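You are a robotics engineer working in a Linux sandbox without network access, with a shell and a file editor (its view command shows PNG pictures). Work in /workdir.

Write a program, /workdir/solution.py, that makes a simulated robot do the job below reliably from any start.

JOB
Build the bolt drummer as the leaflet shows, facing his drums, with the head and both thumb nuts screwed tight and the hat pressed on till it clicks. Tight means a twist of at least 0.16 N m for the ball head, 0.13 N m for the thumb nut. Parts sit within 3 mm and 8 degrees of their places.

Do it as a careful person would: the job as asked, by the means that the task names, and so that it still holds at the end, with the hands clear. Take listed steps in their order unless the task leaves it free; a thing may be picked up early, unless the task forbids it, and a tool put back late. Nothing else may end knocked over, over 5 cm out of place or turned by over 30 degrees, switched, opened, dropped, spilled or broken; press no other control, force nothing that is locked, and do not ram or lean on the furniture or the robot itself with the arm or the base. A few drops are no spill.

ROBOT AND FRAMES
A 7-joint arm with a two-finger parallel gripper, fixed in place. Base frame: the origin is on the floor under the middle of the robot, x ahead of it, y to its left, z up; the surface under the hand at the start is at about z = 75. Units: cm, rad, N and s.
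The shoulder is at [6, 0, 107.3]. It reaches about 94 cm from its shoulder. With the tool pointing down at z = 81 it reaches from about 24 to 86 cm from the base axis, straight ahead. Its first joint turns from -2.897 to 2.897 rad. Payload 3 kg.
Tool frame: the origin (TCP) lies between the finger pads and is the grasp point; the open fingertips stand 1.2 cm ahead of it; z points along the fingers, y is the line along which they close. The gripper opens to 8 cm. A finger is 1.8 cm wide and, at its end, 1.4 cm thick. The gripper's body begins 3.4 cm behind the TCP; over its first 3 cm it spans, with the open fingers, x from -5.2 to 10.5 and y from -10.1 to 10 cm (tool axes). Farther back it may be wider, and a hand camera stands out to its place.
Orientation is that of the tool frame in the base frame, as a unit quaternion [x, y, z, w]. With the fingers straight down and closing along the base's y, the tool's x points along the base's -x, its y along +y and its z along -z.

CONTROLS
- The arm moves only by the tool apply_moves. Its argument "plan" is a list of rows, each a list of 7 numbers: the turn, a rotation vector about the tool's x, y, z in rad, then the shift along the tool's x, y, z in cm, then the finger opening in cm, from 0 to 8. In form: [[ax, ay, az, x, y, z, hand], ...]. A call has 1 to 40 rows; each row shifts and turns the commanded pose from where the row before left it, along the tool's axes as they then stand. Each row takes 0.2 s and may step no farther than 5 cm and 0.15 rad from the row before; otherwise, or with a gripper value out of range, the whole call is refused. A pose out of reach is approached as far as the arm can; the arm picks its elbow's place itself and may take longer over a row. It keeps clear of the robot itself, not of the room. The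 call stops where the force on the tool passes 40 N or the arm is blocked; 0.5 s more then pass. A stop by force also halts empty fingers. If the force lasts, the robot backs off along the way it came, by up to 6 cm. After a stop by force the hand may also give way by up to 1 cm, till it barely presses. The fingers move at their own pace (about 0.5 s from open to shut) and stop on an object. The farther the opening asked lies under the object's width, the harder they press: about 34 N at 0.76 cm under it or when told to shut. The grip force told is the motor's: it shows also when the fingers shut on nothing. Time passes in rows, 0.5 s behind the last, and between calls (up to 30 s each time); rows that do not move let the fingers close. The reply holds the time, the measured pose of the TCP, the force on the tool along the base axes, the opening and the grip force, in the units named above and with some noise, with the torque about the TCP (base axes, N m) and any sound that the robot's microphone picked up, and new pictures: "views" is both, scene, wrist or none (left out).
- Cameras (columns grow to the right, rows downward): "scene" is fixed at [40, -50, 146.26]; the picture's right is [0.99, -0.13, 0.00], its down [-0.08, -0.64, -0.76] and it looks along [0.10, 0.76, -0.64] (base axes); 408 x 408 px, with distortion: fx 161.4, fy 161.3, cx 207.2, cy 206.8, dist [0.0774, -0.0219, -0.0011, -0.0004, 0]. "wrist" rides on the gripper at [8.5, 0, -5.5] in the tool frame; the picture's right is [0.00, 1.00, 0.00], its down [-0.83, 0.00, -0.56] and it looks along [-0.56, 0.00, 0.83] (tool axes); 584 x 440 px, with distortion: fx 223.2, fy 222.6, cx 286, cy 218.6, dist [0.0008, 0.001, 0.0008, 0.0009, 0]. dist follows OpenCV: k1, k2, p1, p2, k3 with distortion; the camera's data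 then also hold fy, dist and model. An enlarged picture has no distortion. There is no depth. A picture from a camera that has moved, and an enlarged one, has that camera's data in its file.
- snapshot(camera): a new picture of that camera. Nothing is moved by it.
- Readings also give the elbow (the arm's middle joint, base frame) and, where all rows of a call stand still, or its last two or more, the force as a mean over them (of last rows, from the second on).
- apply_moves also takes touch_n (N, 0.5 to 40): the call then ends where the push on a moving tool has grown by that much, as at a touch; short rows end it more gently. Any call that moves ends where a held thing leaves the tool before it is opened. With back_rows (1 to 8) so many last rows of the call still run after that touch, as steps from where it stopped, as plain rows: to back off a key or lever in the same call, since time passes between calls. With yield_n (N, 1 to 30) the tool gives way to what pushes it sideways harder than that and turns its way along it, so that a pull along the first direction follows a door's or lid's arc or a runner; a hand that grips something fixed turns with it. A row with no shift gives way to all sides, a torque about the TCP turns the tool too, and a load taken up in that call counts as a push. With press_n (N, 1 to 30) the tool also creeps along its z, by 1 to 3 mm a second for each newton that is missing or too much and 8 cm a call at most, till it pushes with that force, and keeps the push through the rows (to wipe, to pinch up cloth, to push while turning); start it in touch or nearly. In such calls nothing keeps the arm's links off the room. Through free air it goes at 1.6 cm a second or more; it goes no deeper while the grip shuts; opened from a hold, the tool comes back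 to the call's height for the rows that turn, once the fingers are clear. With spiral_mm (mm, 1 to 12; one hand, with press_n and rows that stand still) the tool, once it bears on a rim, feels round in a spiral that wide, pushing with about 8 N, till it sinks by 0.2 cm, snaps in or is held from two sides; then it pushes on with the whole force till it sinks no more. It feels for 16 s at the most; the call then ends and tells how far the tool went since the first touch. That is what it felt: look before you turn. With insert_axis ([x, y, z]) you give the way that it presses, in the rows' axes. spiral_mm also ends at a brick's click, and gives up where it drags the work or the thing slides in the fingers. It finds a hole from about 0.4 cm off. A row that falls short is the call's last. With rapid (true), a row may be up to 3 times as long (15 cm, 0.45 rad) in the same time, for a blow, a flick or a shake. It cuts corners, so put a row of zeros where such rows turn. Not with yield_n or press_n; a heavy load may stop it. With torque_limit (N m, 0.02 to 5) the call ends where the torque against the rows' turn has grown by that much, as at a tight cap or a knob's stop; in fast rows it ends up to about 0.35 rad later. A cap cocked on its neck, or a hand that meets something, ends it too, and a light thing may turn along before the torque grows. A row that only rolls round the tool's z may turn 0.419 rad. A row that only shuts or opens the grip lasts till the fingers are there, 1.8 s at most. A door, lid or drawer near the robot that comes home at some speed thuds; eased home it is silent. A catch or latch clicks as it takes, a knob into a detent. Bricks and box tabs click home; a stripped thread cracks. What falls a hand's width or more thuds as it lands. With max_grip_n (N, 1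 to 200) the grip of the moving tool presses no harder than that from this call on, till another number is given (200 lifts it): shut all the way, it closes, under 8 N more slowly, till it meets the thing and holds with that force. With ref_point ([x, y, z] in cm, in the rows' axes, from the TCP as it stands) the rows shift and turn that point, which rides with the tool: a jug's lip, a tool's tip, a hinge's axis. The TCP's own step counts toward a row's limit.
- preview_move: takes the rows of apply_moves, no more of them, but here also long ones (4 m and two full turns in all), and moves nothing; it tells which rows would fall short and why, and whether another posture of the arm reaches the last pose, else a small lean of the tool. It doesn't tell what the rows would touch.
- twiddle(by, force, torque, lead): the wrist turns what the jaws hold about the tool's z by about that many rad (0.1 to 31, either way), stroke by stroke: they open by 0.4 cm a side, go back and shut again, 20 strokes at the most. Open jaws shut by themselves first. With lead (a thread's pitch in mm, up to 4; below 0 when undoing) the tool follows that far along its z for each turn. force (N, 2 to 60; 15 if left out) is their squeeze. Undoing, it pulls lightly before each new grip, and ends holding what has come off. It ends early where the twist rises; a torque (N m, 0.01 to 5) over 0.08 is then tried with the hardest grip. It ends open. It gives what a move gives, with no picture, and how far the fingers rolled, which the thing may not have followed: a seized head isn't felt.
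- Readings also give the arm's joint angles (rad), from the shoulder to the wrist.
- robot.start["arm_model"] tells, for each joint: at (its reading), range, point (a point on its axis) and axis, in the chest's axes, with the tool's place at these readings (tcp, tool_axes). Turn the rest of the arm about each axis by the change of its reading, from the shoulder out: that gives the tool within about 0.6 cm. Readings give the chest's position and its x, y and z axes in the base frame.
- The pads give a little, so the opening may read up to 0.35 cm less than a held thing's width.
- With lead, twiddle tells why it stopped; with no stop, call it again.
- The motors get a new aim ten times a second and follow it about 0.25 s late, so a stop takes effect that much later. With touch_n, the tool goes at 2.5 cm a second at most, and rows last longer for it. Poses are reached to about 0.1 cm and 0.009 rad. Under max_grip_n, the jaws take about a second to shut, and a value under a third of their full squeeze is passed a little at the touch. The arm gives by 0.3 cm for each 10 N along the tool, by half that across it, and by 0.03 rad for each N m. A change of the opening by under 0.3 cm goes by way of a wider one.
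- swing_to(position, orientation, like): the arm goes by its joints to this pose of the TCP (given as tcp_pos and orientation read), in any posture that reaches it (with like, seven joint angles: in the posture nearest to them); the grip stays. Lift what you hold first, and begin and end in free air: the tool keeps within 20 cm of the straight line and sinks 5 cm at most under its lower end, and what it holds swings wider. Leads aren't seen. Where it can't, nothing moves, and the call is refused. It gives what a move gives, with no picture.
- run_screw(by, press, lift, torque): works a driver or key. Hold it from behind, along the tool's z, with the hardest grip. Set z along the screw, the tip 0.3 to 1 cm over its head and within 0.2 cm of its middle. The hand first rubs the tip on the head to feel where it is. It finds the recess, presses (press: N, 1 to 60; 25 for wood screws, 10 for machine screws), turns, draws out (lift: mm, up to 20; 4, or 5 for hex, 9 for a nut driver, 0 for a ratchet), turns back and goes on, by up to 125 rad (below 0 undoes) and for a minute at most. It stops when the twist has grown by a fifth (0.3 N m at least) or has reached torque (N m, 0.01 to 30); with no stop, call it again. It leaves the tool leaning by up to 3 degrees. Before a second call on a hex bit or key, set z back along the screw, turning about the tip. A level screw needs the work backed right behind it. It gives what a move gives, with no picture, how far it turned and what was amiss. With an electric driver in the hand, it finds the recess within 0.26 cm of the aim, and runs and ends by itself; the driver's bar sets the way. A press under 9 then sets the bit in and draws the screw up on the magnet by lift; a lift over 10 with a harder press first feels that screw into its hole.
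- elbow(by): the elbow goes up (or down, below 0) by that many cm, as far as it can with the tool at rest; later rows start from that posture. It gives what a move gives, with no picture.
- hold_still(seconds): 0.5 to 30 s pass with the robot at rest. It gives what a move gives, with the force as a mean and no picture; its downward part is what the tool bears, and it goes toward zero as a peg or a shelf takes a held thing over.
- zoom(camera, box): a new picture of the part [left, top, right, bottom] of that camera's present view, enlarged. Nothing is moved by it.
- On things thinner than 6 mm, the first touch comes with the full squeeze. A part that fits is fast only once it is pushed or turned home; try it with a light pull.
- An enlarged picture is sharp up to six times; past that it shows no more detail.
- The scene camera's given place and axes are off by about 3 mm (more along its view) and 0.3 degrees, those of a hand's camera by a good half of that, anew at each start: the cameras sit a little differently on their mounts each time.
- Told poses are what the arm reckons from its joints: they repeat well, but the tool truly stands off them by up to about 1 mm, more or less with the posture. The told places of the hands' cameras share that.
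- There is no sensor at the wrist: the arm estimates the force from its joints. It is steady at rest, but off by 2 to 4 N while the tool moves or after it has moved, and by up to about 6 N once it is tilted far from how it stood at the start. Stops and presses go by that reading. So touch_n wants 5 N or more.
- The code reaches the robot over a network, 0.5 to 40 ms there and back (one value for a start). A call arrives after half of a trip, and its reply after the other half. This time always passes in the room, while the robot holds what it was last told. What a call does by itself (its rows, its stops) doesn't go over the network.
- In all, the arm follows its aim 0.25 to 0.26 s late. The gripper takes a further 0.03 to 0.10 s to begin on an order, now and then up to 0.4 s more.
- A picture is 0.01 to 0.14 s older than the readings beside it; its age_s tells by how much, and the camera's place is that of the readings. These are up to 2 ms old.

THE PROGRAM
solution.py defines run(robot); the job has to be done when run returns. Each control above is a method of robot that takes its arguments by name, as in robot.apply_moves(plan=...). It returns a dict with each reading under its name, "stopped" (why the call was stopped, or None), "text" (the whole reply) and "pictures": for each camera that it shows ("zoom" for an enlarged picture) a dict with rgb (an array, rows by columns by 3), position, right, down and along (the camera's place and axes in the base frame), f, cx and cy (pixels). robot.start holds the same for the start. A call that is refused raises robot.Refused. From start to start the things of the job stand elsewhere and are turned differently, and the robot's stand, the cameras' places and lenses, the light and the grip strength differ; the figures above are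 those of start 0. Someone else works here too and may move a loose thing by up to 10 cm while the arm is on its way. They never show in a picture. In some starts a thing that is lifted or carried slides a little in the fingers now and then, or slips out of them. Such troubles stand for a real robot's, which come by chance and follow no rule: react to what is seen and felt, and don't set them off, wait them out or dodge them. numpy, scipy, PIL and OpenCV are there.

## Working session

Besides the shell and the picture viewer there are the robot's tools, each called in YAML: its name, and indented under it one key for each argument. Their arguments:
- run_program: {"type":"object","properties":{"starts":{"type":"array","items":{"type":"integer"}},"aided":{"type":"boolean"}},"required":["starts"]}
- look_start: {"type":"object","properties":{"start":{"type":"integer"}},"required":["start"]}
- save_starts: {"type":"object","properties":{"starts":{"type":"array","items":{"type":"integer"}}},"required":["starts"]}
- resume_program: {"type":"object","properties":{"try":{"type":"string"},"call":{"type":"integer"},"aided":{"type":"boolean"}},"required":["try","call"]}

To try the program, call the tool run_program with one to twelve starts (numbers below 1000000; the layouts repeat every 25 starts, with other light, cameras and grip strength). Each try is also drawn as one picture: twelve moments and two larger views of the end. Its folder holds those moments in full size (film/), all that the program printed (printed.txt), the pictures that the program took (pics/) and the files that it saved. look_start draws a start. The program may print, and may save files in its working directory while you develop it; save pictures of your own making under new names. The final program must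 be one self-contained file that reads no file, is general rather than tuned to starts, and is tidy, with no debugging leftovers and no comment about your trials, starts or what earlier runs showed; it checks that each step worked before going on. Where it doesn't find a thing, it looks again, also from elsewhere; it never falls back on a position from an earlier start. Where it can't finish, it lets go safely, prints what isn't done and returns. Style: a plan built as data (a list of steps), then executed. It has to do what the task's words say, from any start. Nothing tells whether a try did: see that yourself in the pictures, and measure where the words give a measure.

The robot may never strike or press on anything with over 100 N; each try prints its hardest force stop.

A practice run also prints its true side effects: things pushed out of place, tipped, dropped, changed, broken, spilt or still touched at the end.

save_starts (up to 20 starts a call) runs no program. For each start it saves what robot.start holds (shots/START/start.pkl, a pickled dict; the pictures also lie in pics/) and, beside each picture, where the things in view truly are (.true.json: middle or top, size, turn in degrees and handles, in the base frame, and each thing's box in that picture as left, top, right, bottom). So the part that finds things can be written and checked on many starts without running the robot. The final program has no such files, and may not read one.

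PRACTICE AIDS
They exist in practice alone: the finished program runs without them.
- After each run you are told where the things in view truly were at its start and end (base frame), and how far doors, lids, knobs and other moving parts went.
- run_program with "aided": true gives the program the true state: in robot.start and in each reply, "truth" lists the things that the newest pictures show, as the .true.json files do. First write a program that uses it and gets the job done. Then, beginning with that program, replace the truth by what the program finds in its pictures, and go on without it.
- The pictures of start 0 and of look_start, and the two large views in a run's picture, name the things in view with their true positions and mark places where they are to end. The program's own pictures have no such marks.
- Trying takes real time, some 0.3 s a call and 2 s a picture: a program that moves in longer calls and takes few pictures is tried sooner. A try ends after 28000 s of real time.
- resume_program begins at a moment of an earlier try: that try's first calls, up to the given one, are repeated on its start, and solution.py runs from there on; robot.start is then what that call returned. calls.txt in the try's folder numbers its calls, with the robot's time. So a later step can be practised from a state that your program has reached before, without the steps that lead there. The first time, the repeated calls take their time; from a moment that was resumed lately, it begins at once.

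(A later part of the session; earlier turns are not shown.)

View /workdir/dev/v.png

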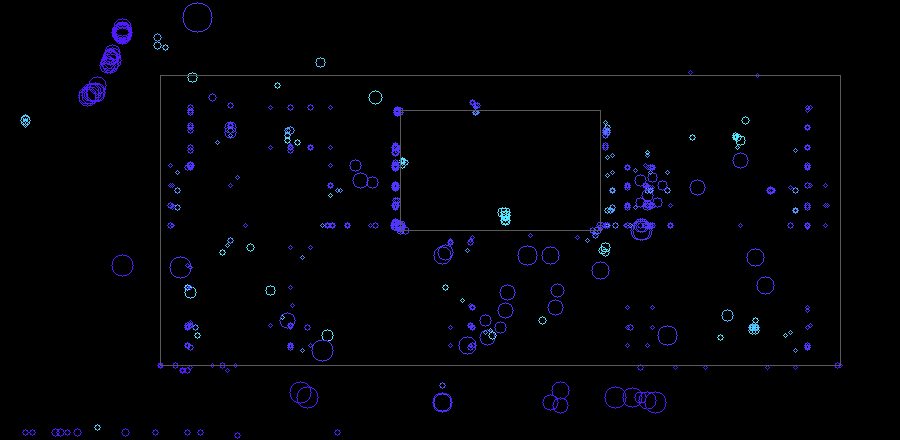

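```bash
cd /workdir && wc -l src/* && cat src/a_head.py src/b_shapes.py
```

```text
   84 src/a_head.py
  204 src/b_shapes.py
  201 src/c_parts.py
  226 src/d_sight.py
  134 src/e_find.py
   73 src/f_arm.py
  922 total
"""Builds the bolt drummer. Lengths are in cm, angles in rad, poses are 4 x 4 matrices."""
from dataclasses import dataclass
from functools import cache, cached_property
from typing import NamedTuple

import cv2
import numpy as np
from scipy.spatial import ConvexHull
from scipy.spatial.transform import Rotation

X, Y, Z = np.eye(3)
deg = np.radians


# ---------------------------------------------------------------- poses

def shift(x=0.0, y=0.0, z=0.0):
    pose = np.eye(4)
    pose[:3, 3] = x, y, z
    return pose


def turn(vector):
    """The pose that turns by a rotation vector."""
    pose = np.eye(4)
    pose[:3, :3] = cv2.Rodrigues(np.asarray(vector, float))[0]
    return pose


def frame(x, y, z, origin):
    pose = np.eye(4)
    pose[:3] = np.stack([x, y, z, origin], 1)
    return pose


def inverse(pose):
    return frame(*pose[:3, :3], -pose[:3, 3] @ pose[:3, :3])


def carry(pose, points):
    return np.asarray(points, float) @ pose[:3, :3].T + pose[:3, 3]


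def placed(pose, origin):
    """The same orientation at another place."""
    return frame(*pose[:3, :3].T, origin)


def turn_between(a, b):
    """The rotation vector from pose a to pose b, in a's axes."""
    return Rotation.from_matrix(a[:3, :3].T @ b[:3, :3]).as_rotvec()


def length(v):
    return np.sqrt(np.sum(np.square(v), axis=-1))


def unit(v):
    return v / np.maximum(length(v), 1e-9)[..., None]


def angle(a, b):
    return float(np.arccos(np.clip(unit(a) @ unit(b), -1, 1)))


def wrap(a):
    return (a + np.pi) % (2 * np.pi) - np.pi


def aligning(a, b):
    """The shortest turn that takes direction a to direction b."""
    axis = np.cross(a, b)
    if length(axis) < 1e-6:
        axis = np.cross(a, X if abs(a[0]) < 0.9 else Y)
    return turn(unit(axis) * angle(a, b))


def downward(heading, origin, lean=0.0):
    """The tool pointing down, its camera looking toward heading; lean lifts the fingers that way."""
    return shift(*origin) @ turn(Z * heading) @ turn(Y * (np.pi - lean))


def corners(x, y, z):
    return np.array([(a, b, c) for a in x for b in y for c in z], float)


# ---------------------------------------------------------------- solids
# Each solid tells the signed distance of points, its outline as seen from an eye
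# (points and tangents), and points that cover its skin.

def stroke(a, b, step):
    count = max(1, round(float(length(b - a)) / step))
    points = a + (np.arange(count)[:, None] + 0.5) / count * (b - a)
    return points, np.tile(unit(b - a), (count, 1))


def ring(centre, axis, radius, step):
    count = max(8, round(2 * np.pi * radius / step))
    u, v = (X, Y) if axis is Z else aligning(Z, axis)[:3, :2].T
    a = np.arange(count)[:, None] * 2 * np.pi / count
    return centre + radius * (np.cos(a) * u + np.sin(a) * v), np.cos(a) * v - np.sin(a) * u


def joined(curves):
    return tuple(np.concatenate(c) for c in zip(*curves))


class Lathe:
    """A turned body; its profile of (r, z) runs outward, up and inward again."""

    def __init__(self, *profile, at=np.eye(4)):
        self.a = np.array(profile, float)
        self.b = np.roll(self.a, -1, 0)
        wall = ((self.a[:, 0] > 0) | (self.b[:, 0] > 0)) & (length(self.b - self.a) > 0)
        self.a, self.b, self.at, self.back = self.a[wall], self.b[wall], at, inverse(at)

    def distance(self, points):
        p = carry(self.back, points)
        r, z = np.hypot(p[..., 0], p[..., 1]), p[..., 2]
        nearest, inside = np.inf, False
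        for (r0, z0), (dr, dz) in zip(self.a, self.b - self.a):
            u, v = r - r0, z - z0
            t = np.clip((u * dr + v * dz) / (dr * dr + dz * dz), 0, 1)
            nearest = np.minimum(nearest, (u - t * dr) ** 2 + (v - t * dz) ** 2)
            if dz:
                inside = inside ^ (((v >= 0) != (v >= dz)) & (u < v * dr / dz))
        return np.where(inside, -1, 1) * np.sqrt(nearest)

    def outline(self, eye, step):
        x, y, height = carry(self.back, eye)
        curves = [ring(Z * z, Z, r, step) for r, z in self.a if r > 0]
        for (r0, z0), (r1, z1) in zip(self.a, self.b):
            if z1 - z0 > step / 2:
                cosine = (r0 + (r1 - r0) / (z1 - z0) * (height - z0)) / max(np.hypot(x, y), 1e-6)
                for side in (-1, 1) if abs(cosine) < 1 else ():
                    a = np.arctan2(y, x) + side * np.arccos(cosine)
                    out = np.array([np.cos(a), np.sin(a), 0])
                    curves.append(stroke(r0 * out + z0 * Z, r1 * out + z1 * Z, step))
        points, tangents = joined(curves)
        return carry(self.at, points), tangents @ self.at[:3, :3].T

    def skin(self, step):
        rings = [p for a, b in zip(self.a, self.b) for p in np.linspace(a, b, 1 + int(length(b - a) / step), False)]
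        return carry(self.at, np.concatenate([ring(Z * z, Z, r, step)[0] for r, z in rings]))


class Block:
    """The convex hull of some corners."""

    def __init__(self, points):
        hull = ConvexHull(points)
        self.planes = hull.equations[np.unique(hull.equations.round(6) + 0.0, axis=0, return_index=True)[1]]
        self.faces = hull.points[hull.simplices]
        self.edges = [hull.points[np.delete(hull.simplices[i], k)]
                      for i, others in enumerate(hull.neighbors) for k, j in enumerate(others)
                      if i < j and hull.equations[i, :3] @ hull.equations[j, :3] < 0.99]

    def distance(self, points):
        return (points @ self.planes[:, :3].T + self.planes[:, 3]).max(-1)

    def outline(self, eye, step):
        return joined([stroke(a, b, step) for a, b in self.edges])

    def skin(self, step):
        lines = [np.linspace(a, b, 2 + int(length(b - a) / step)) for a, b in self.edges]
        return np.concatenate(lines + [self.faces.mean(1)])


class Rod:
    """A rod with round ends; a ball where both ends are one."""

    def __init__(self, a, b, radius):
        self.a, self.b, self.radius = np.array(a, float), np.array(b, float), radius

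    def distance(self, points):
        d, p = self.b - self.a, points - self.a
        t = np.clip(p @ d / max(d @ d, 1e-9), 0, 1)
        return length(p - t[..., None] * d) - self.radius

    def outline(self, eye, step):
        curves, ball = [], length(self.b - self.a) < 1e-6
        for end in (self.a,) if ball else (self.a, self.b):
            sine = self.radius / length(eye - end)
            sight = unit(eye - end)
            curves.append(ring(end + sight * self.radius * sine, sight, self.radius * np.sqrt(1 - sine ** 2), step))
        for side in () if ball else (-1, 1):
            out = side * self.radius * unit(np.cross(self.b - self.a, eye - self.a))
            curves.append(stroke(self.a + out, self.b + out, step))
        return joined(curves)

    def skin(self, step):
        bands = np.linspace(-1.4, 1.4, 3 + int(3 * self.radius / step))
        ball = np.concatenate([ring(Z * self.radius * np.sin(a), Z, self.radius * np.cos(a), step)[0] for a in bands])
        spine = np.linspace(self.a, self.b, 1 + int(np.ceil(length(self.b - self.a) / step)))
        points = (spine[:, None] + ball).reshape(-1, 3)
        return points[self.distance(points) > -0.02]


class Wire:
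    """A line through some points that shows as an edge from every side."""

    def __init__(self, *points):
        self.points = np.array(points, float)

    def distance(self, points):
        return np.zeros(points.shape[:-1])

    def outline(self, eye, step):
        return joined([stroke(a, b, step) for a, b in zip(self.points, self.points[1:])])

    def skin(self, step):
        return self.points


class Shape:
    """A union of solids, less a bore."""
    SIGHT_STEPS = np.concatenate([np.arange(0.04, 0.3, 0.05), np.arange(0.3, 2, 0.13), np.arange(2, 8, 0.22)])

    def __init__(self, *solids, bore=None):
        self.solids, self.bore = solids, bore

    def distance(self, points):
        d = np.min([s.distance(points) for s in self.solids], 0)
        return np.maximum(d, -self.bore.distance(points)) if self.bore else d

    @cached_property
    def skin(self):
        return np.concatenate([s.skin(0.25) for s in self.solids])

    @cached_property
    def centre(self):
        return (self.skin.min(0) + self.skin.max(0)) / 2

    @cached_property
    def radius(self):
        return float(length(self.skin - self.centre).max())

    def hides(self, points, eye, steps):
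        """Which of the points lie behind this shape for that eye."""
        rays = points[:, None] + steps[:, None] * unit(eye - points)[:, None]
        return (self.distance(rays) < -0.006).any(1)

    def covers(self, points, eye):
        """Which of some points off this shape it hides from that eye."""
        sights, hidden = unit(eye - points), np.zeros(len(points), bool)
        middle = ((self.centre - points) * sights).sum(1)
        near = length(points + middle[:, None] * sights - self.centre) < self.radius
        points, sights, way = points[near], sights[near], np.maximum(middle[near] - self.radius, 0.05)
        gap = np.zeros(len(points))
        for _ in range(14):
            gap = self.distance(points + way[:, None] * sights)
            way += np.maximum(gap, 0)
        hidden[near] = gap < 0.02
        return hidden

    def outline(self, eye, step, wanted=None):
        points, tangents = joined([s.outline(eye, step) for s in self.solids + ((self.bore,) if self.bore else ())])
        keep = length(np.cross(tangents, unit(eye - points))) > 0.2
        if wanted:
            keep &= wanted(points)
        keep[keep] = np.abs(self.distance(points[keep])) < 0.004
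        keep[keep] = ~self.hides(points[keep], eye, self.SIGHT_STEPS[self.SIGHT_STEPS < 2 * self.radius])
        return points[keep], tangents[keep]


def box(x, y, z):
    return Block(corners(x, y, z))


def tube(inner, outer, height, bevel):
    return Lathe((inner, 0), (outer - bevel, 0), (outer, bevel), (outer, height - bevel),
                 (outer - bevel, height), (inner, height))


def hexagon(flats, height, phase=0.0):
    a = phase + np.arange(6) * np.pi / 3
    rim = flats / np.sqrt(3) * np.stack([np.cos(a), np.sin(a)], 1)
    return Block([(x, y, z) for x, y in rim for z in (0, height)])


def nut_bore(radius, height, bevel):
    wide = radius + bevel
    return Lathe((0, -0.1), (wide, -0.1), (wide, 0), (radius, bevel), (radius, height - bevel),
                 (wide, height), (wide, height + 0.1), (0, height + 0.1))


def both_sides(make):
    return [solid for side in (-1, 1) for solid in make(np.array([side, 1, 1]))]
```

```bash
cd /workdir && cat src/c_parts.py src/d_sight.py
```

```text
# ---------------------------------------------------------------- the kit

@dataclass(eq=False)
class Kind:
    """A kind of part. Its origin is the middle of its foot; its z runs up its bore."""
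    shape: Shape
    pinches: list  # where the pads may take it: (middle, way of closing about z in degrees, width, cost)
    rests: list  # its directions that may point down when it lies loose
    sides: int = 0  # how many turns about z look alike; 0 where it is round
    flips: bool = False  # whether it is alike either way up
    warm: bool = False  # whether it is of brass or red

    @cached_property
    def trunk(self):
        """Points on its main body."""
        return self.shape.solids[0].skin(1)

    @cached_property
    def height(self):
        return float(self.trunk[:, 2].max())

    @cached_property
    def alike(self):
        """The turns that leave it as it was."""
        count = self.sides or 24
        turns = [turn(Z * 2 * np.pi * i / count) for i in range(count)]
        return np.array(turns + [shift(z=self.height) @ turn(X * np.pi) @ t for t in turns if self.flips])

    @cached_property
    def postures(self):
        """The ways it may lie on a level ground at height 0, with its body over the origin."""
        poses = []
        for down in self.rests:
            lying = aligning(np.array(down, float), -Z)
            middle = carry(lying, Z * self.height / 2)
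            lying = shift(-middle[0], -middle[1], -carry(lying, self.shape.skin)[:, 2].min()) @ lying
            repeats = self.sides if down[:2] == (0, 0) else 1 + self.flips
            count = int(np.ceil(min(12 * self.shape.radius, 36) / repeats)) if repeats else 1
            poses += [turn(Z * 2 * np.pi * i / (count * max(repeats, 1))) @ lying for i in range(count)]
        return poses


UP, OVER, SIDE = (0, 0, -1), (0, 0, 1), (1, 0, 0)


def sleeve(inner, outer, height, bevel, **traits):
    pinches = [((0, 0, height - min(0.45, height / 2)), 0, 2 * outer, 0)]
    return Kind(Shape(tube(inner, outer, height, bevel)), pinches, [UP, SIDE], flips=True, **traits)


def cymbal(radius):
    shape = Shape(Lathe((0.345, 0.3), (0.7, 0.3), (radius, 0), (radius, 0.15), (0.7, 0.44), (0.345, 0.46)))
    return Kind(shape, [((0, 0, 0.07), 0, 2 * radius, 0)], [UP, OVER], warm=True)


def leg(side):
    hip, knee, ankle = (side * np.array(p) for p in ((0.45, -0.8, 0.6), (1.4, -3.01, 0.81), (1.7, -3.33, -2.55)))
    foot = Block(side * corners((1.45, 1.98), (-4.2, -3.05), (-2.96, -2.6)))
    return [Rod(hip, knee, 0.23), Rod(knee, ankle, 0.23), foot]


def drumming_arm(side):
    shoulder, elbow, hand, butt, tip = (side * np.array(p) for p in (
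        (0.88, 0, 0.62), (2.6, -0.41, -0.99), (2.4, -2.6, -0.58), (2.24, -2.18, -0.39), (3.63, -5.14, -1.58)))
    return [Rod(shoulder, elbow, 0.195), Rod(elbow, hand, 0.195), Rod(shoulder, shoulder, 0.28),
            Rod(hand, hand, 0.31), Rod(butt, tip, 0.11)]


KIT = {
    "brass sleeve": sleeve(0.345, 0.6, 2.5, 0.03, warm=True),
    "steel sleeve": sleeve(0.345, 0.6, 4.6, 0.03),
    "tall sleeve": sleeve(0.345, 0.6, 6.6, 0.03),
    "coil spring": sleeve(0.45, 0.685, 3.0, 0.07),
    "felt washer": sleeve(0.345, 0.7, 0.8, 0, warm=True),
    "wide washer": Kind(Shape(tube(0.44, 1.5, 0.25, 0)), [((0, 0, 0.12), 0, 3.0, 0)], [UP], flips=True),
    "small cymbal": cymbal(1.7),
    "large cymbal": cymbal(2.4),
    "thumb nut": Kind(
        Shape(Lathe((0.335, 0), (0.84, 0), (0.89, 0.15), (0.89, 0.95), (0.84, 1.1), (0.335, 1.1))),
        [((0, 0, 0.7), 0, 1.78, 0)], [UP, SIDE], flips=True),
    "long nut": Kind(
        Shape(hexagon(1.7, 3.0, deg(30)), bore=nut_bore(0.44, 3.0, 0.08)),
        [((0, 0, 2.55), 0, 1.7, 0), ((0, 0, 2.55), 90, 1.96, 0.5), ((0, 0, 1.5), 90, 1.96, 0.6)],
        [UP, SIDE], sides=6, flips=True),
    "ball bearing": Kind(
        Shape(tube(0.85, 2.0, 1.2, 0.06), tube(1.2, 1.6, 1.2, 0)),
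        [((0, 0, 0.6), 0, 4.0, 0)], [UP, SIDE], flips=True),
    "copper drum": Kind(
        Shape(Lathe((0, 0), (1.33, 0), (1.33, 1.4), (1.39, 1.4), (1.39, 1.6), (0, 1.6))),
        [((0, 0, 1.1), 0, 2.78, 0)], [UP, OVER, SIDE]),
    "six-sided drum": Kind(
        Shape(hexagon(2.7, 1.4, deg(30)), Lathe((0, 1), (1.31, 1), (1.31, 1.6), (0, 1.6))),
        [((0, 0, 0.9), 0, 2.7, 0), ((0, 0, 0.9), 90, 3.12, 0.6)], [UP, OVER, SIDE], sides=6),
    "leg nut": Kind(
        Shape(hexagon(1.9, 1.2, deg(30)), *both_sides(leg), bore=nut_bore(0.44, 1.2, 0.08)),
        [((0, 0, 0.65), 0, 1.9, 0), ((0, 0, 0.65), 180, 1.9, 0)],
        [UP, (0, 0.33, -1), (0, 0.75, -1), (0, 1.1, -1), (0, -0.1, 1)], sides=1),
    "arm nut": Kind(
        Shape(hexagon(1.7, 1.1), *both_sides(drumming_arm), bore=nut_bore(0.44, 1.1, 0.08)),
        [((0, 0, 0.6), 90, 1.7, 0), ((0, 0, 0.6), 270, 1.7, 0),
         ((0, -0.41, -0.99), 0, 5.6, 0.2), ((0, -0.41, -0.99), 180, 5.6, 0.2)],
        [(0, 0.11, -1), (0, 0.5, -1), (0, 1.05, -1), (0, -0.5, 1)], sides=1),
    "ball head": Kind(
        Shape(Rod((0, 0, 1.5), (0, 0, 1.5), 1.25), Lathe((0.42, 0), (0.7, 0), (0.7, 1), (0.42, 1)),
              Lathe((0, 2), (0.25, 2), (0.25, 2.85), (0.17, 3.05), (0, 3.05))),
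        [((0, 0, 1.5), 0, 2.5, 0)], [UP, (1, 0, -0.2), (1, 0, 1.1)]),
    "hat": Kind(
        Shape(Lathe((0, 0), (1.5, 0), (1.5, 0.16), (0.805, 0.16), (0.805, 1.06), (0.705, 1.16), (0, 1.16))),
        [((0, 0, 0.75), 0, 1.61, 0), ((0, 0, 0.08), 0, 3.0, 0.5)], [UP, OVER, (1, 0, 0.75)]),
}


@dataclass(eq=False)
class Part:
    name: str
    pose: np.ndarray
    proof: float = 0.0  # how many cm of its outline were seen

    @property
    def kind(self):
        return KIT[self.name]

    @property
    def body(self):
        return self.kind.shape, self.pose

    @property
    def middle(self):
        return carry(self.pose, Z * self.kind.height / 2)


# ---------------------------------------------------------------- the work place
# All is reckoned in the frame of the blue board: from its middle, x to the right, y toward the leaflet.

DESK, BOARD, PLATE = 75.0, 75.6, 76.6
HERE = np.eye(4)


def post(x, y, radius, top):
    """A steel post with a threaded tip."""
    neck = top - 2 * radius - 0.58
    return Lathe((0, PLATE), (radius - 0.015, PLATE), (radius - 0.015, neck), (radius, neck), (radius, top - radius / 2),
                 (radius - 0.1, top), (0, top), at=shift(x, y))


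def cradle(side):
    wall = [(x, 0.7 + side[0] * y, z) for x in (-1.8, 1.8)
            for y, z in ((0.66, PLATE), (0.94, PLATE), (0.94, 77.43), (0.78, 77.43), (0.66, 77.25))]
    roller = Lathe((0, -0.2), (0.3, -0.2), (0.3, 1.6), (0, 1.6), at=shift(side[0] * 1.43, 0, 76.93) @ turn(-X * deg(90)))
    pin = Lathe((0, PLATE), (0.285, PLATE), (0.285, 80.08), (0.195, 80.2), (0, 80.2), at=shift(side[0] * 4.2, 3))
    return [Block(wall), roller, pin]


def peg(x, y, radius, shoulder, top):
    """A wooden peg; a part rests on its shoulder."""
    foot = [(2.1 * radius, BOARD), (2.1 * radius, shoulder)] if shoulder > BOARD else []
    profile = (0, BOARD), *foot, (radius, shoulder), (radius, top - 0.1), (radius - 0.08, top), (0, top)
    return Shape(Lathe(*profile, at=shift(x, y)))


PLATE_BLOCK = Block(np.vstack([corners((-10, 10), (-1, 11), (BOARD, PLATE - 0.08)),
                               corners((-9.92, 9.92), (-0.92, 10.92), (PLATE,))]))
IRONS = [post(0, 8.8, 0.4, 86.6), post(-8.21, 6.6, 0.3, 83.46), post(8.21, 6.6, 0.3, 84.49), *both_sides(cradle)]
PLINTH = Shape(PLATE_BLOCK, *IRONS)
PEGS = [(-28.5, 10, 0.38, 78.8, 79.6), (-20, 10, 0.38, BOARD, 76.4), (-14.5, 10, 0.36, BOARD, 76.2),
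        (15, 10, 0.37, 76.8, 77.35), (21.5, 10, 0.38, BOARD, 76.4), (27.5, 10, 0.28, 77.0, 77.4),
        (-29, 1, 0.28, 77.0, 77.4), (-21.5, 2.5, 0.28, BOARD, 76.4), (-15, 2.5, 0.28, BOARD, 76.4),
        (27.5, 1.5, 0.38, 77.6, 78.4), (20.5, -3.5, 0.28, BOARD, 76.4), (-27, -7.5, 0.28, 77.0, 77.4),
        (-7.5, -7, 0.27, 76.4, 76.8), (9, -7, 0.28, BOARD, 76.4)]
FITTINGS = [*(Shape(iron) for iron in IRONS), *(peg(*p) for p in PEGS),
            Shape(*(box((23.7, 27.3), y, (BOARD, 76.4)) for y in ((-10.45, -10.15), (-8.85, -8.55))),
                  *(box(x, (-10.2, -8.8), (BOARD, 76.25)) for x in ((23.8, 24.35), (26.65, 27.2))))]
GROUND = [box((-150, 58), (-21.7, 80), (60, DESK)), box((-34, 34), (-14.5, 14.5), (DESK, BOARD)), PLATE_BLOCK]
NEIGHBOURS = [Block([(x, y, z) for x in (-5.2, 35.7) for y, z in ((15.6, DESK), (30.8, 101.5), (45, 101.5), (45, DESK))]),
              box((-42, -5), (22, 37), (DESK, 78.5)),  # the leaflet, then the keyboard,
              box((36, 54), (8.7, 31), (DESK, 77.7)),  # the scale and what stands behind them
              box((-150, 60), (37, 80), (DESK, 130))]


def ground_under(points):
    x, y = np.abs(points[..., 0]), points[..., 1]
    return np.select([(x < 10) & (np.abs(y - 5) < 6), (x < 34) & (np.abs(y) < 14.5)], [PLATE, BOARD], DESK)


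# ---------------------------------------------------------------- the hand, in the tool's frame

def pad_edges(opening):
    """The edges of the finger pads that the wrist camera sees."""
    lines = [[(0.9, 0.953, 0.7), (0.9, 0.949, -0.6)], [(0.9, 1.35, -0.706), (0.9, 1.0, -0.706)],
             [(0.8, 0.811, -0.712), (-0.8, 0.811, -0.712)], [(-0.86, 0.75, -0.671), (-0.86, 0.1, -0.671)],
             [(0.765, 0.1, 0.96), (0.765, 1.3, 0.96)]]
    return Shape(*[Wire(*(line + Y * opening / 2) * (1, side, 1)) for line in lines for side in (-1, 1)])


@cache
def fingers(opening):
    finger = np.vstack([corners((-0.9, 0.9), (0, 1.4), (1.2,)), corners((-0.92, 0.92), (0, 1.5), (-0.7,)),
                        corners((-1.1, 1.1), (0.3, 2.8), (-3.4,))])
    return Shape(*[Block((finger + Y * opening / 2) * (1, side, 1)) for side in (-1, 1)])


# ---------------------------------------------------------------- fitting shapes to pictures

CLEAR = 30.0  # an edge with this many times the energy of the grain counts half
SPACING = 4.0  # pixels between outline points
CHANCE = 0.17  # the share of an outline that finds edges by chance


class View:
    """An undistorted picture with its camera, and the edges in it."""

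    def __init__(self, picture, pose, covers=()):
        self.picture, self.pose, self.covers = picture, pose, list(covers)
        self.rgb, self.f, self.middle = picture["rgb"], picture["f"], np.array([picture["cx"], picture["cy"]])
        self.size, self.bearings = np.array(self.rgb.shape[1::-1]), {}

    @property
    def eye(self):
        return self.pose[:3, 3]

    def project(self, points):
        p = (points - self.eye) @ self.pose[:3, :3]
        return p[..., :2] / np.maximum(p[..., 2:], 0.1) * self.f + self.middle

    def project_shifted(self, points, offsets):
        """The pixels of the points (columns) at each offset (rows)."""
        axes = self.pose[:3, :3] @ [[self.f, 0, 0], [0, self.f, 0], [*self.middle, 1]]
        x, y, z = np.float32((points - self.eye) @ axes).T[:, None] + np.float32(offsets @ axes).T[..., None]
        return np.stack([x / z, y / z], -1)

    def normals(self, points, tangents):
        return unit(self.project(points + 0.01 * tangents) - self.project(points))[..., ::-1] * [1, -1]

    def rays(self, pixels):
        p = (pixels - self.middle) / self.f
        return np.concatenate([p, np.ones_like(p[..., :1])], -1) @ self.pose[:3, :3].T

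    def on_level(self, pixels, z):
        rays = self.rays(pixels)
        return self.eye + rays * (z - self.eye[2]) / np.minimum(rays[..., 2:], -1e-3)

    def shows(self, points, margin=2):
        pixels = self.project(points)
        return ((pixels > margin) & (pixels < self.size - 1 - margin)).all(-1)

    def scale(self, point):
        """Pixels per cm at that point."""
        return self.f / max((point - self.eye) @ self.pose[:3, 2], 1.0)

    @cached_property
    def gradients(self):
        """Each pixel's colour gradient, squared, as a vector of doubled angle."""
        image = cv2.GaussianBlur(np.sqrt(self.rgb.astype(np.float32) + 12), (0, 0), 0.9)
        gx, gy = cv2.Sobel(image, -1, 1, 0), cv2.Sobel(image, -1, 0, 1)
        return np.stack([(gx * gx - gy * gy).sum(-1), 2 * (gx * gy).sum(-1)], -1)

    @cached_property
    def edges(self):
        """The gradients in units of the picture's grain."""
        return self.gradients / self.grain

    @cached_property
    def grain(self):
        return np.float32(np.percentile(length(self.gradients[::4, ::4]), 35) + 0.02)

    def bearing(self, sigma):
        """The way that clear edges run about each pixel."""
        sigma = 1.3 ** round(np.log(sigma) / np.log(1.3))
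        if sigma not in self.bearings:
            soft = cv2.GaussianBlur(self.edges / (length(self.edges) + CLEAR)[..., None], (0, 0), sigma)
            self.bearings[sigma] = soft * np.float32(np.hypot(sigma, 1.5) / 1.5)
        return self.bearings[sigma]

    def without(self, bodies):
        """The same view less the edges that some known bodies account for."""
        known = np.zeros((*self.rgb.shape[:2], 3), np.float32)
        for shape, pose in bodies:
            if shape.radius > 5 or self.shows(carry(pose, shape.centre), -3 * self.scale(carry(pose, shape.centre))):
                points, tangents = seen_outline(shape, pose, self)
                x, y = np.rint(self.project(points)).astype(int).T
                known[y, x] = np.column_stack([doubled(self.normals(points, tangents)), np.ones(len(x))])
        known = cv2.boxFilter(known, -1, (9, 9), normalize=False)
        along = (unit(known[..., :2]) * unit(self.edges)).sum(-1) * (known[..., 2] > 0.5)
        view = View(self.picture, self.pose, self.covers)
        view.grain, view.gradients = self.grain, self.gradients * np.clip(2.5 - 3 * along, 0, 1)[..., None] ** 2
        return view

    def colours(self, points):
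        return sample(self.rgb, self.project(points)[None])[0].astype(float)


def told_pose(picture):
    return frame(picture["right"], picture["down"], picture["along"], picture["position"])


def sample(image, pixels):
    return cv2.remap(image, pixels.astype(np.float32), None, cv2.INTER_LINEAR, borderMode=cv2.BORDER_CONSTANT)


def doubled(normals):
    x, y = normals[..., 0], normals[..., 1]
    return np.stack([x * x - y * y, 2 * x * y], -1)


class Trace:
    """The edges that a view shows beside some outline points."""

    def __init__(self, view, points, tangents, reach):
        self.view, self.points = view, points
        self.pixels, self.normals = view.project(points), view.normals(points, tangents)
        steps = np.arange(-np.ceil(reach) - 1, np.ceil(reach) + 2)
        tensor = sample(view.edges, self.pixels[:, None] + steps[:, None] * self.normals[:, None])
        energy = 3 * (tensor * doubled(self.normals)[:, None]).sum(-1) - 2 * length(tensor)
        strength = np.sqrt(np.maximum(energy, 0))
        before, here, after = strength[:, :-2], strength[:, 1:-1], strength[:, 2:]
        peak = (here > before) & (here >= after)
        self.offsets = steps[1:-1] + peak * 0.5 * (after - before) / np.maximum(2 * here - before - after, 1e-6)
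        self.weights = peak * here ** 2 / (here ** 2 + CLEAR)

    def match(self, moved, sigma):
        """For outline points moved so far along their normals: the way to the best edge, and its worth."""
        gaps = self.offsets - moved[:, None]
        worth = self.weights * np.exp(-0.5 * (gaps / sigma) ** 2)
        best = np.arange(len(worth)), worth.argmax(1)
        return gaps[best], worth[best]

    def slopes(self, pivot):
        """How a turn about the pivot and a shift move each point along its normal, in pixels."""
        view = self.view
        p = (self.points - view.eye) @ view.pose[:3, :3]
        inward = -(self.normals * p[:, :2]).sum(1) / p[:, 2]
        shifts = np.column_stack([self.normals, inward]) * view.f / p[:, 2:] @ view.pose[:3, :3].T
        return np.hstack([np.cross(self.points - pivot, shifts), shifts])


def seen_outline(shape, pose, view, covers=(), spacing=SPACING):
    """The outline points and tangents of a shape that a view shows past the covering (shape, pose) pairs."""
    step = spacing / view.scale(carry(pose, shape.centre))
    points, tangents = shape.outline(carry(inverse(pose), view.eye), step, lambda p: view.shows(carry(pose, p)))
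    points, tangents = carry(pose, points), tangents @ pose[:3, :3].T
    keep = np.ones(len(points), bool)
    sight = Rod(carry(pose, shape.centre), view.eye, shape.radius)
    for cover, place in [*covers, *view.covers]:
        if sight.distance(carry(place, cover.centre)) < cover.radius:
            back = inverse(place)
            keep[keep] = ~cover.covers(carry(back, points[keep]), carry(back, view.eye))
    return points[keep], tangents[keep]


def lattice(spans, step):
    """Offsets on a grid that reaches both ways along each row of spans."""
    grids = [np.linspace(-1, 1, 1 + 2 * int(np.ceil(length(span) / step))) for span in spans]
    return np.stack(np.meshgrid(*grids), -1).reshape(-1, len(spans)) @ spans


def all_round(worths, ways):
    """The sum of what outline points found beyond chance; it counts less where all their edges run one way."""
    total = (worths - CHANCE).sum(-1)
    return total - np.minimum(length((worths - CHANCE) @ ways), np.abs(total)) ** 2 / (np.abs(total) + 1e-9)


def edges_met(view, points, tangents, offsets, step):
    """For each offset of an outline, about how many of its points meet an edge."""
    if not len(points):
        return np.zeros(len(offsets))
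    bearing = view.bearing(0.6 * step * view.scale(points[0]))
    ways = doubled(view.normals(points, tangents))
    met = sample(bearing, view.project_shifted(points, offsets)) * ways.astype(np.float32)
    return all_round(np.clip(met[..., 0] + met[..., 1], -0.2, 1), ways)


def sweep(shape, pose, views, spans, step, covers=()):
    """The pose, shifted on a grid along the rows of spans, whose outline meets the most edges."""
    offsets = lattice(spans, step)
    met = sum(edges_met(view, *seen_outline(shape, pose, view, covers, 10), offsets, step) for view in views)
    return shift(*offsets[met.argmax()]) @ pose


class Match(NamedTuple):
    pose: np.ndarray
    support: float  # the share of the outline that was found
    proof: float  # its length in cm, less what chance would give


def nudged(pose, pivot, change):
    return shift(*(pivot + change[3:])) @ turn(change[:3]) @ shift(*-pivot) @ pose


def fit(shape, pose, views, freedom, reach, covers=(), pivot=None):
    """Moves a shape until its outline lies on the edges in the views.

    The columns of freedom are the likely changes (turn about the pivot, shift); reach is how far
    the outline may be off, in cm.
    """
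    start, amounts = pose, np.zeros(freedom.shape[1])
    pivot = carry(pose, shape.centre) if pivot is None else pivot
    scales = [view.scale(pivot) for view in views]
    while True:
        sigmas = [max(reach * s / 2, 0.9) for s in scales]
        outlines = [seen_outline(shape, pose, view, covers) for view in views]
        traces = [(Trace(view, *outline, 3 * sigma), sigma)
                  for view, outline, sigma in zip(views, outlines, sigmas) if len(outline[0])]
        if not traces:
            return Match(start, 0.0, 0.0)
        slopes = [trace.slopes(pivot + (freedom @ amounts)[3:]) @ freedom for trace, _ in traces]
        traced = amounts
        for _ in range(6):
            normal, pull, worths = np.eye(len(amounts)), -amounts, []
            for (trace, sigma), slope in zip(traces, slopes):
                gaps, worth = trace.match(slope @ (amounts - traced), sigma)
                weighted = slope.T * worth / (3 * sigma) ** 2
                normal, pull = normal + weighted @ slope, pull + weighted @ gaps
                worths.append(worth)
            amounts = amounts + np.linalg.solve(normal, pull)
        pose = nudged(start, pivot, freedom @ amounts)
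        if max(sigmas) <= 0.9:
            proof = sum(all_round(worth, doubled(trace.normals)) * SPACING / trace.view.scale(pivot)
                        for worth, (trace, _) in zip(worths, traces))
            return Match(pose, float(np.concatenate(worths).mean()), float(proof))
        reach *= 0.45


def loose(turns, shifts, axes=np.eye(4)):
    """Freedom to turn about and shift along the given axes by about so much."""
    return np.kron(np.eye(2), axes[:3, :3]) * np.concatenate([np.broadcast_to(turns, 3), np.broadcast_to(shifts, 3)])
```

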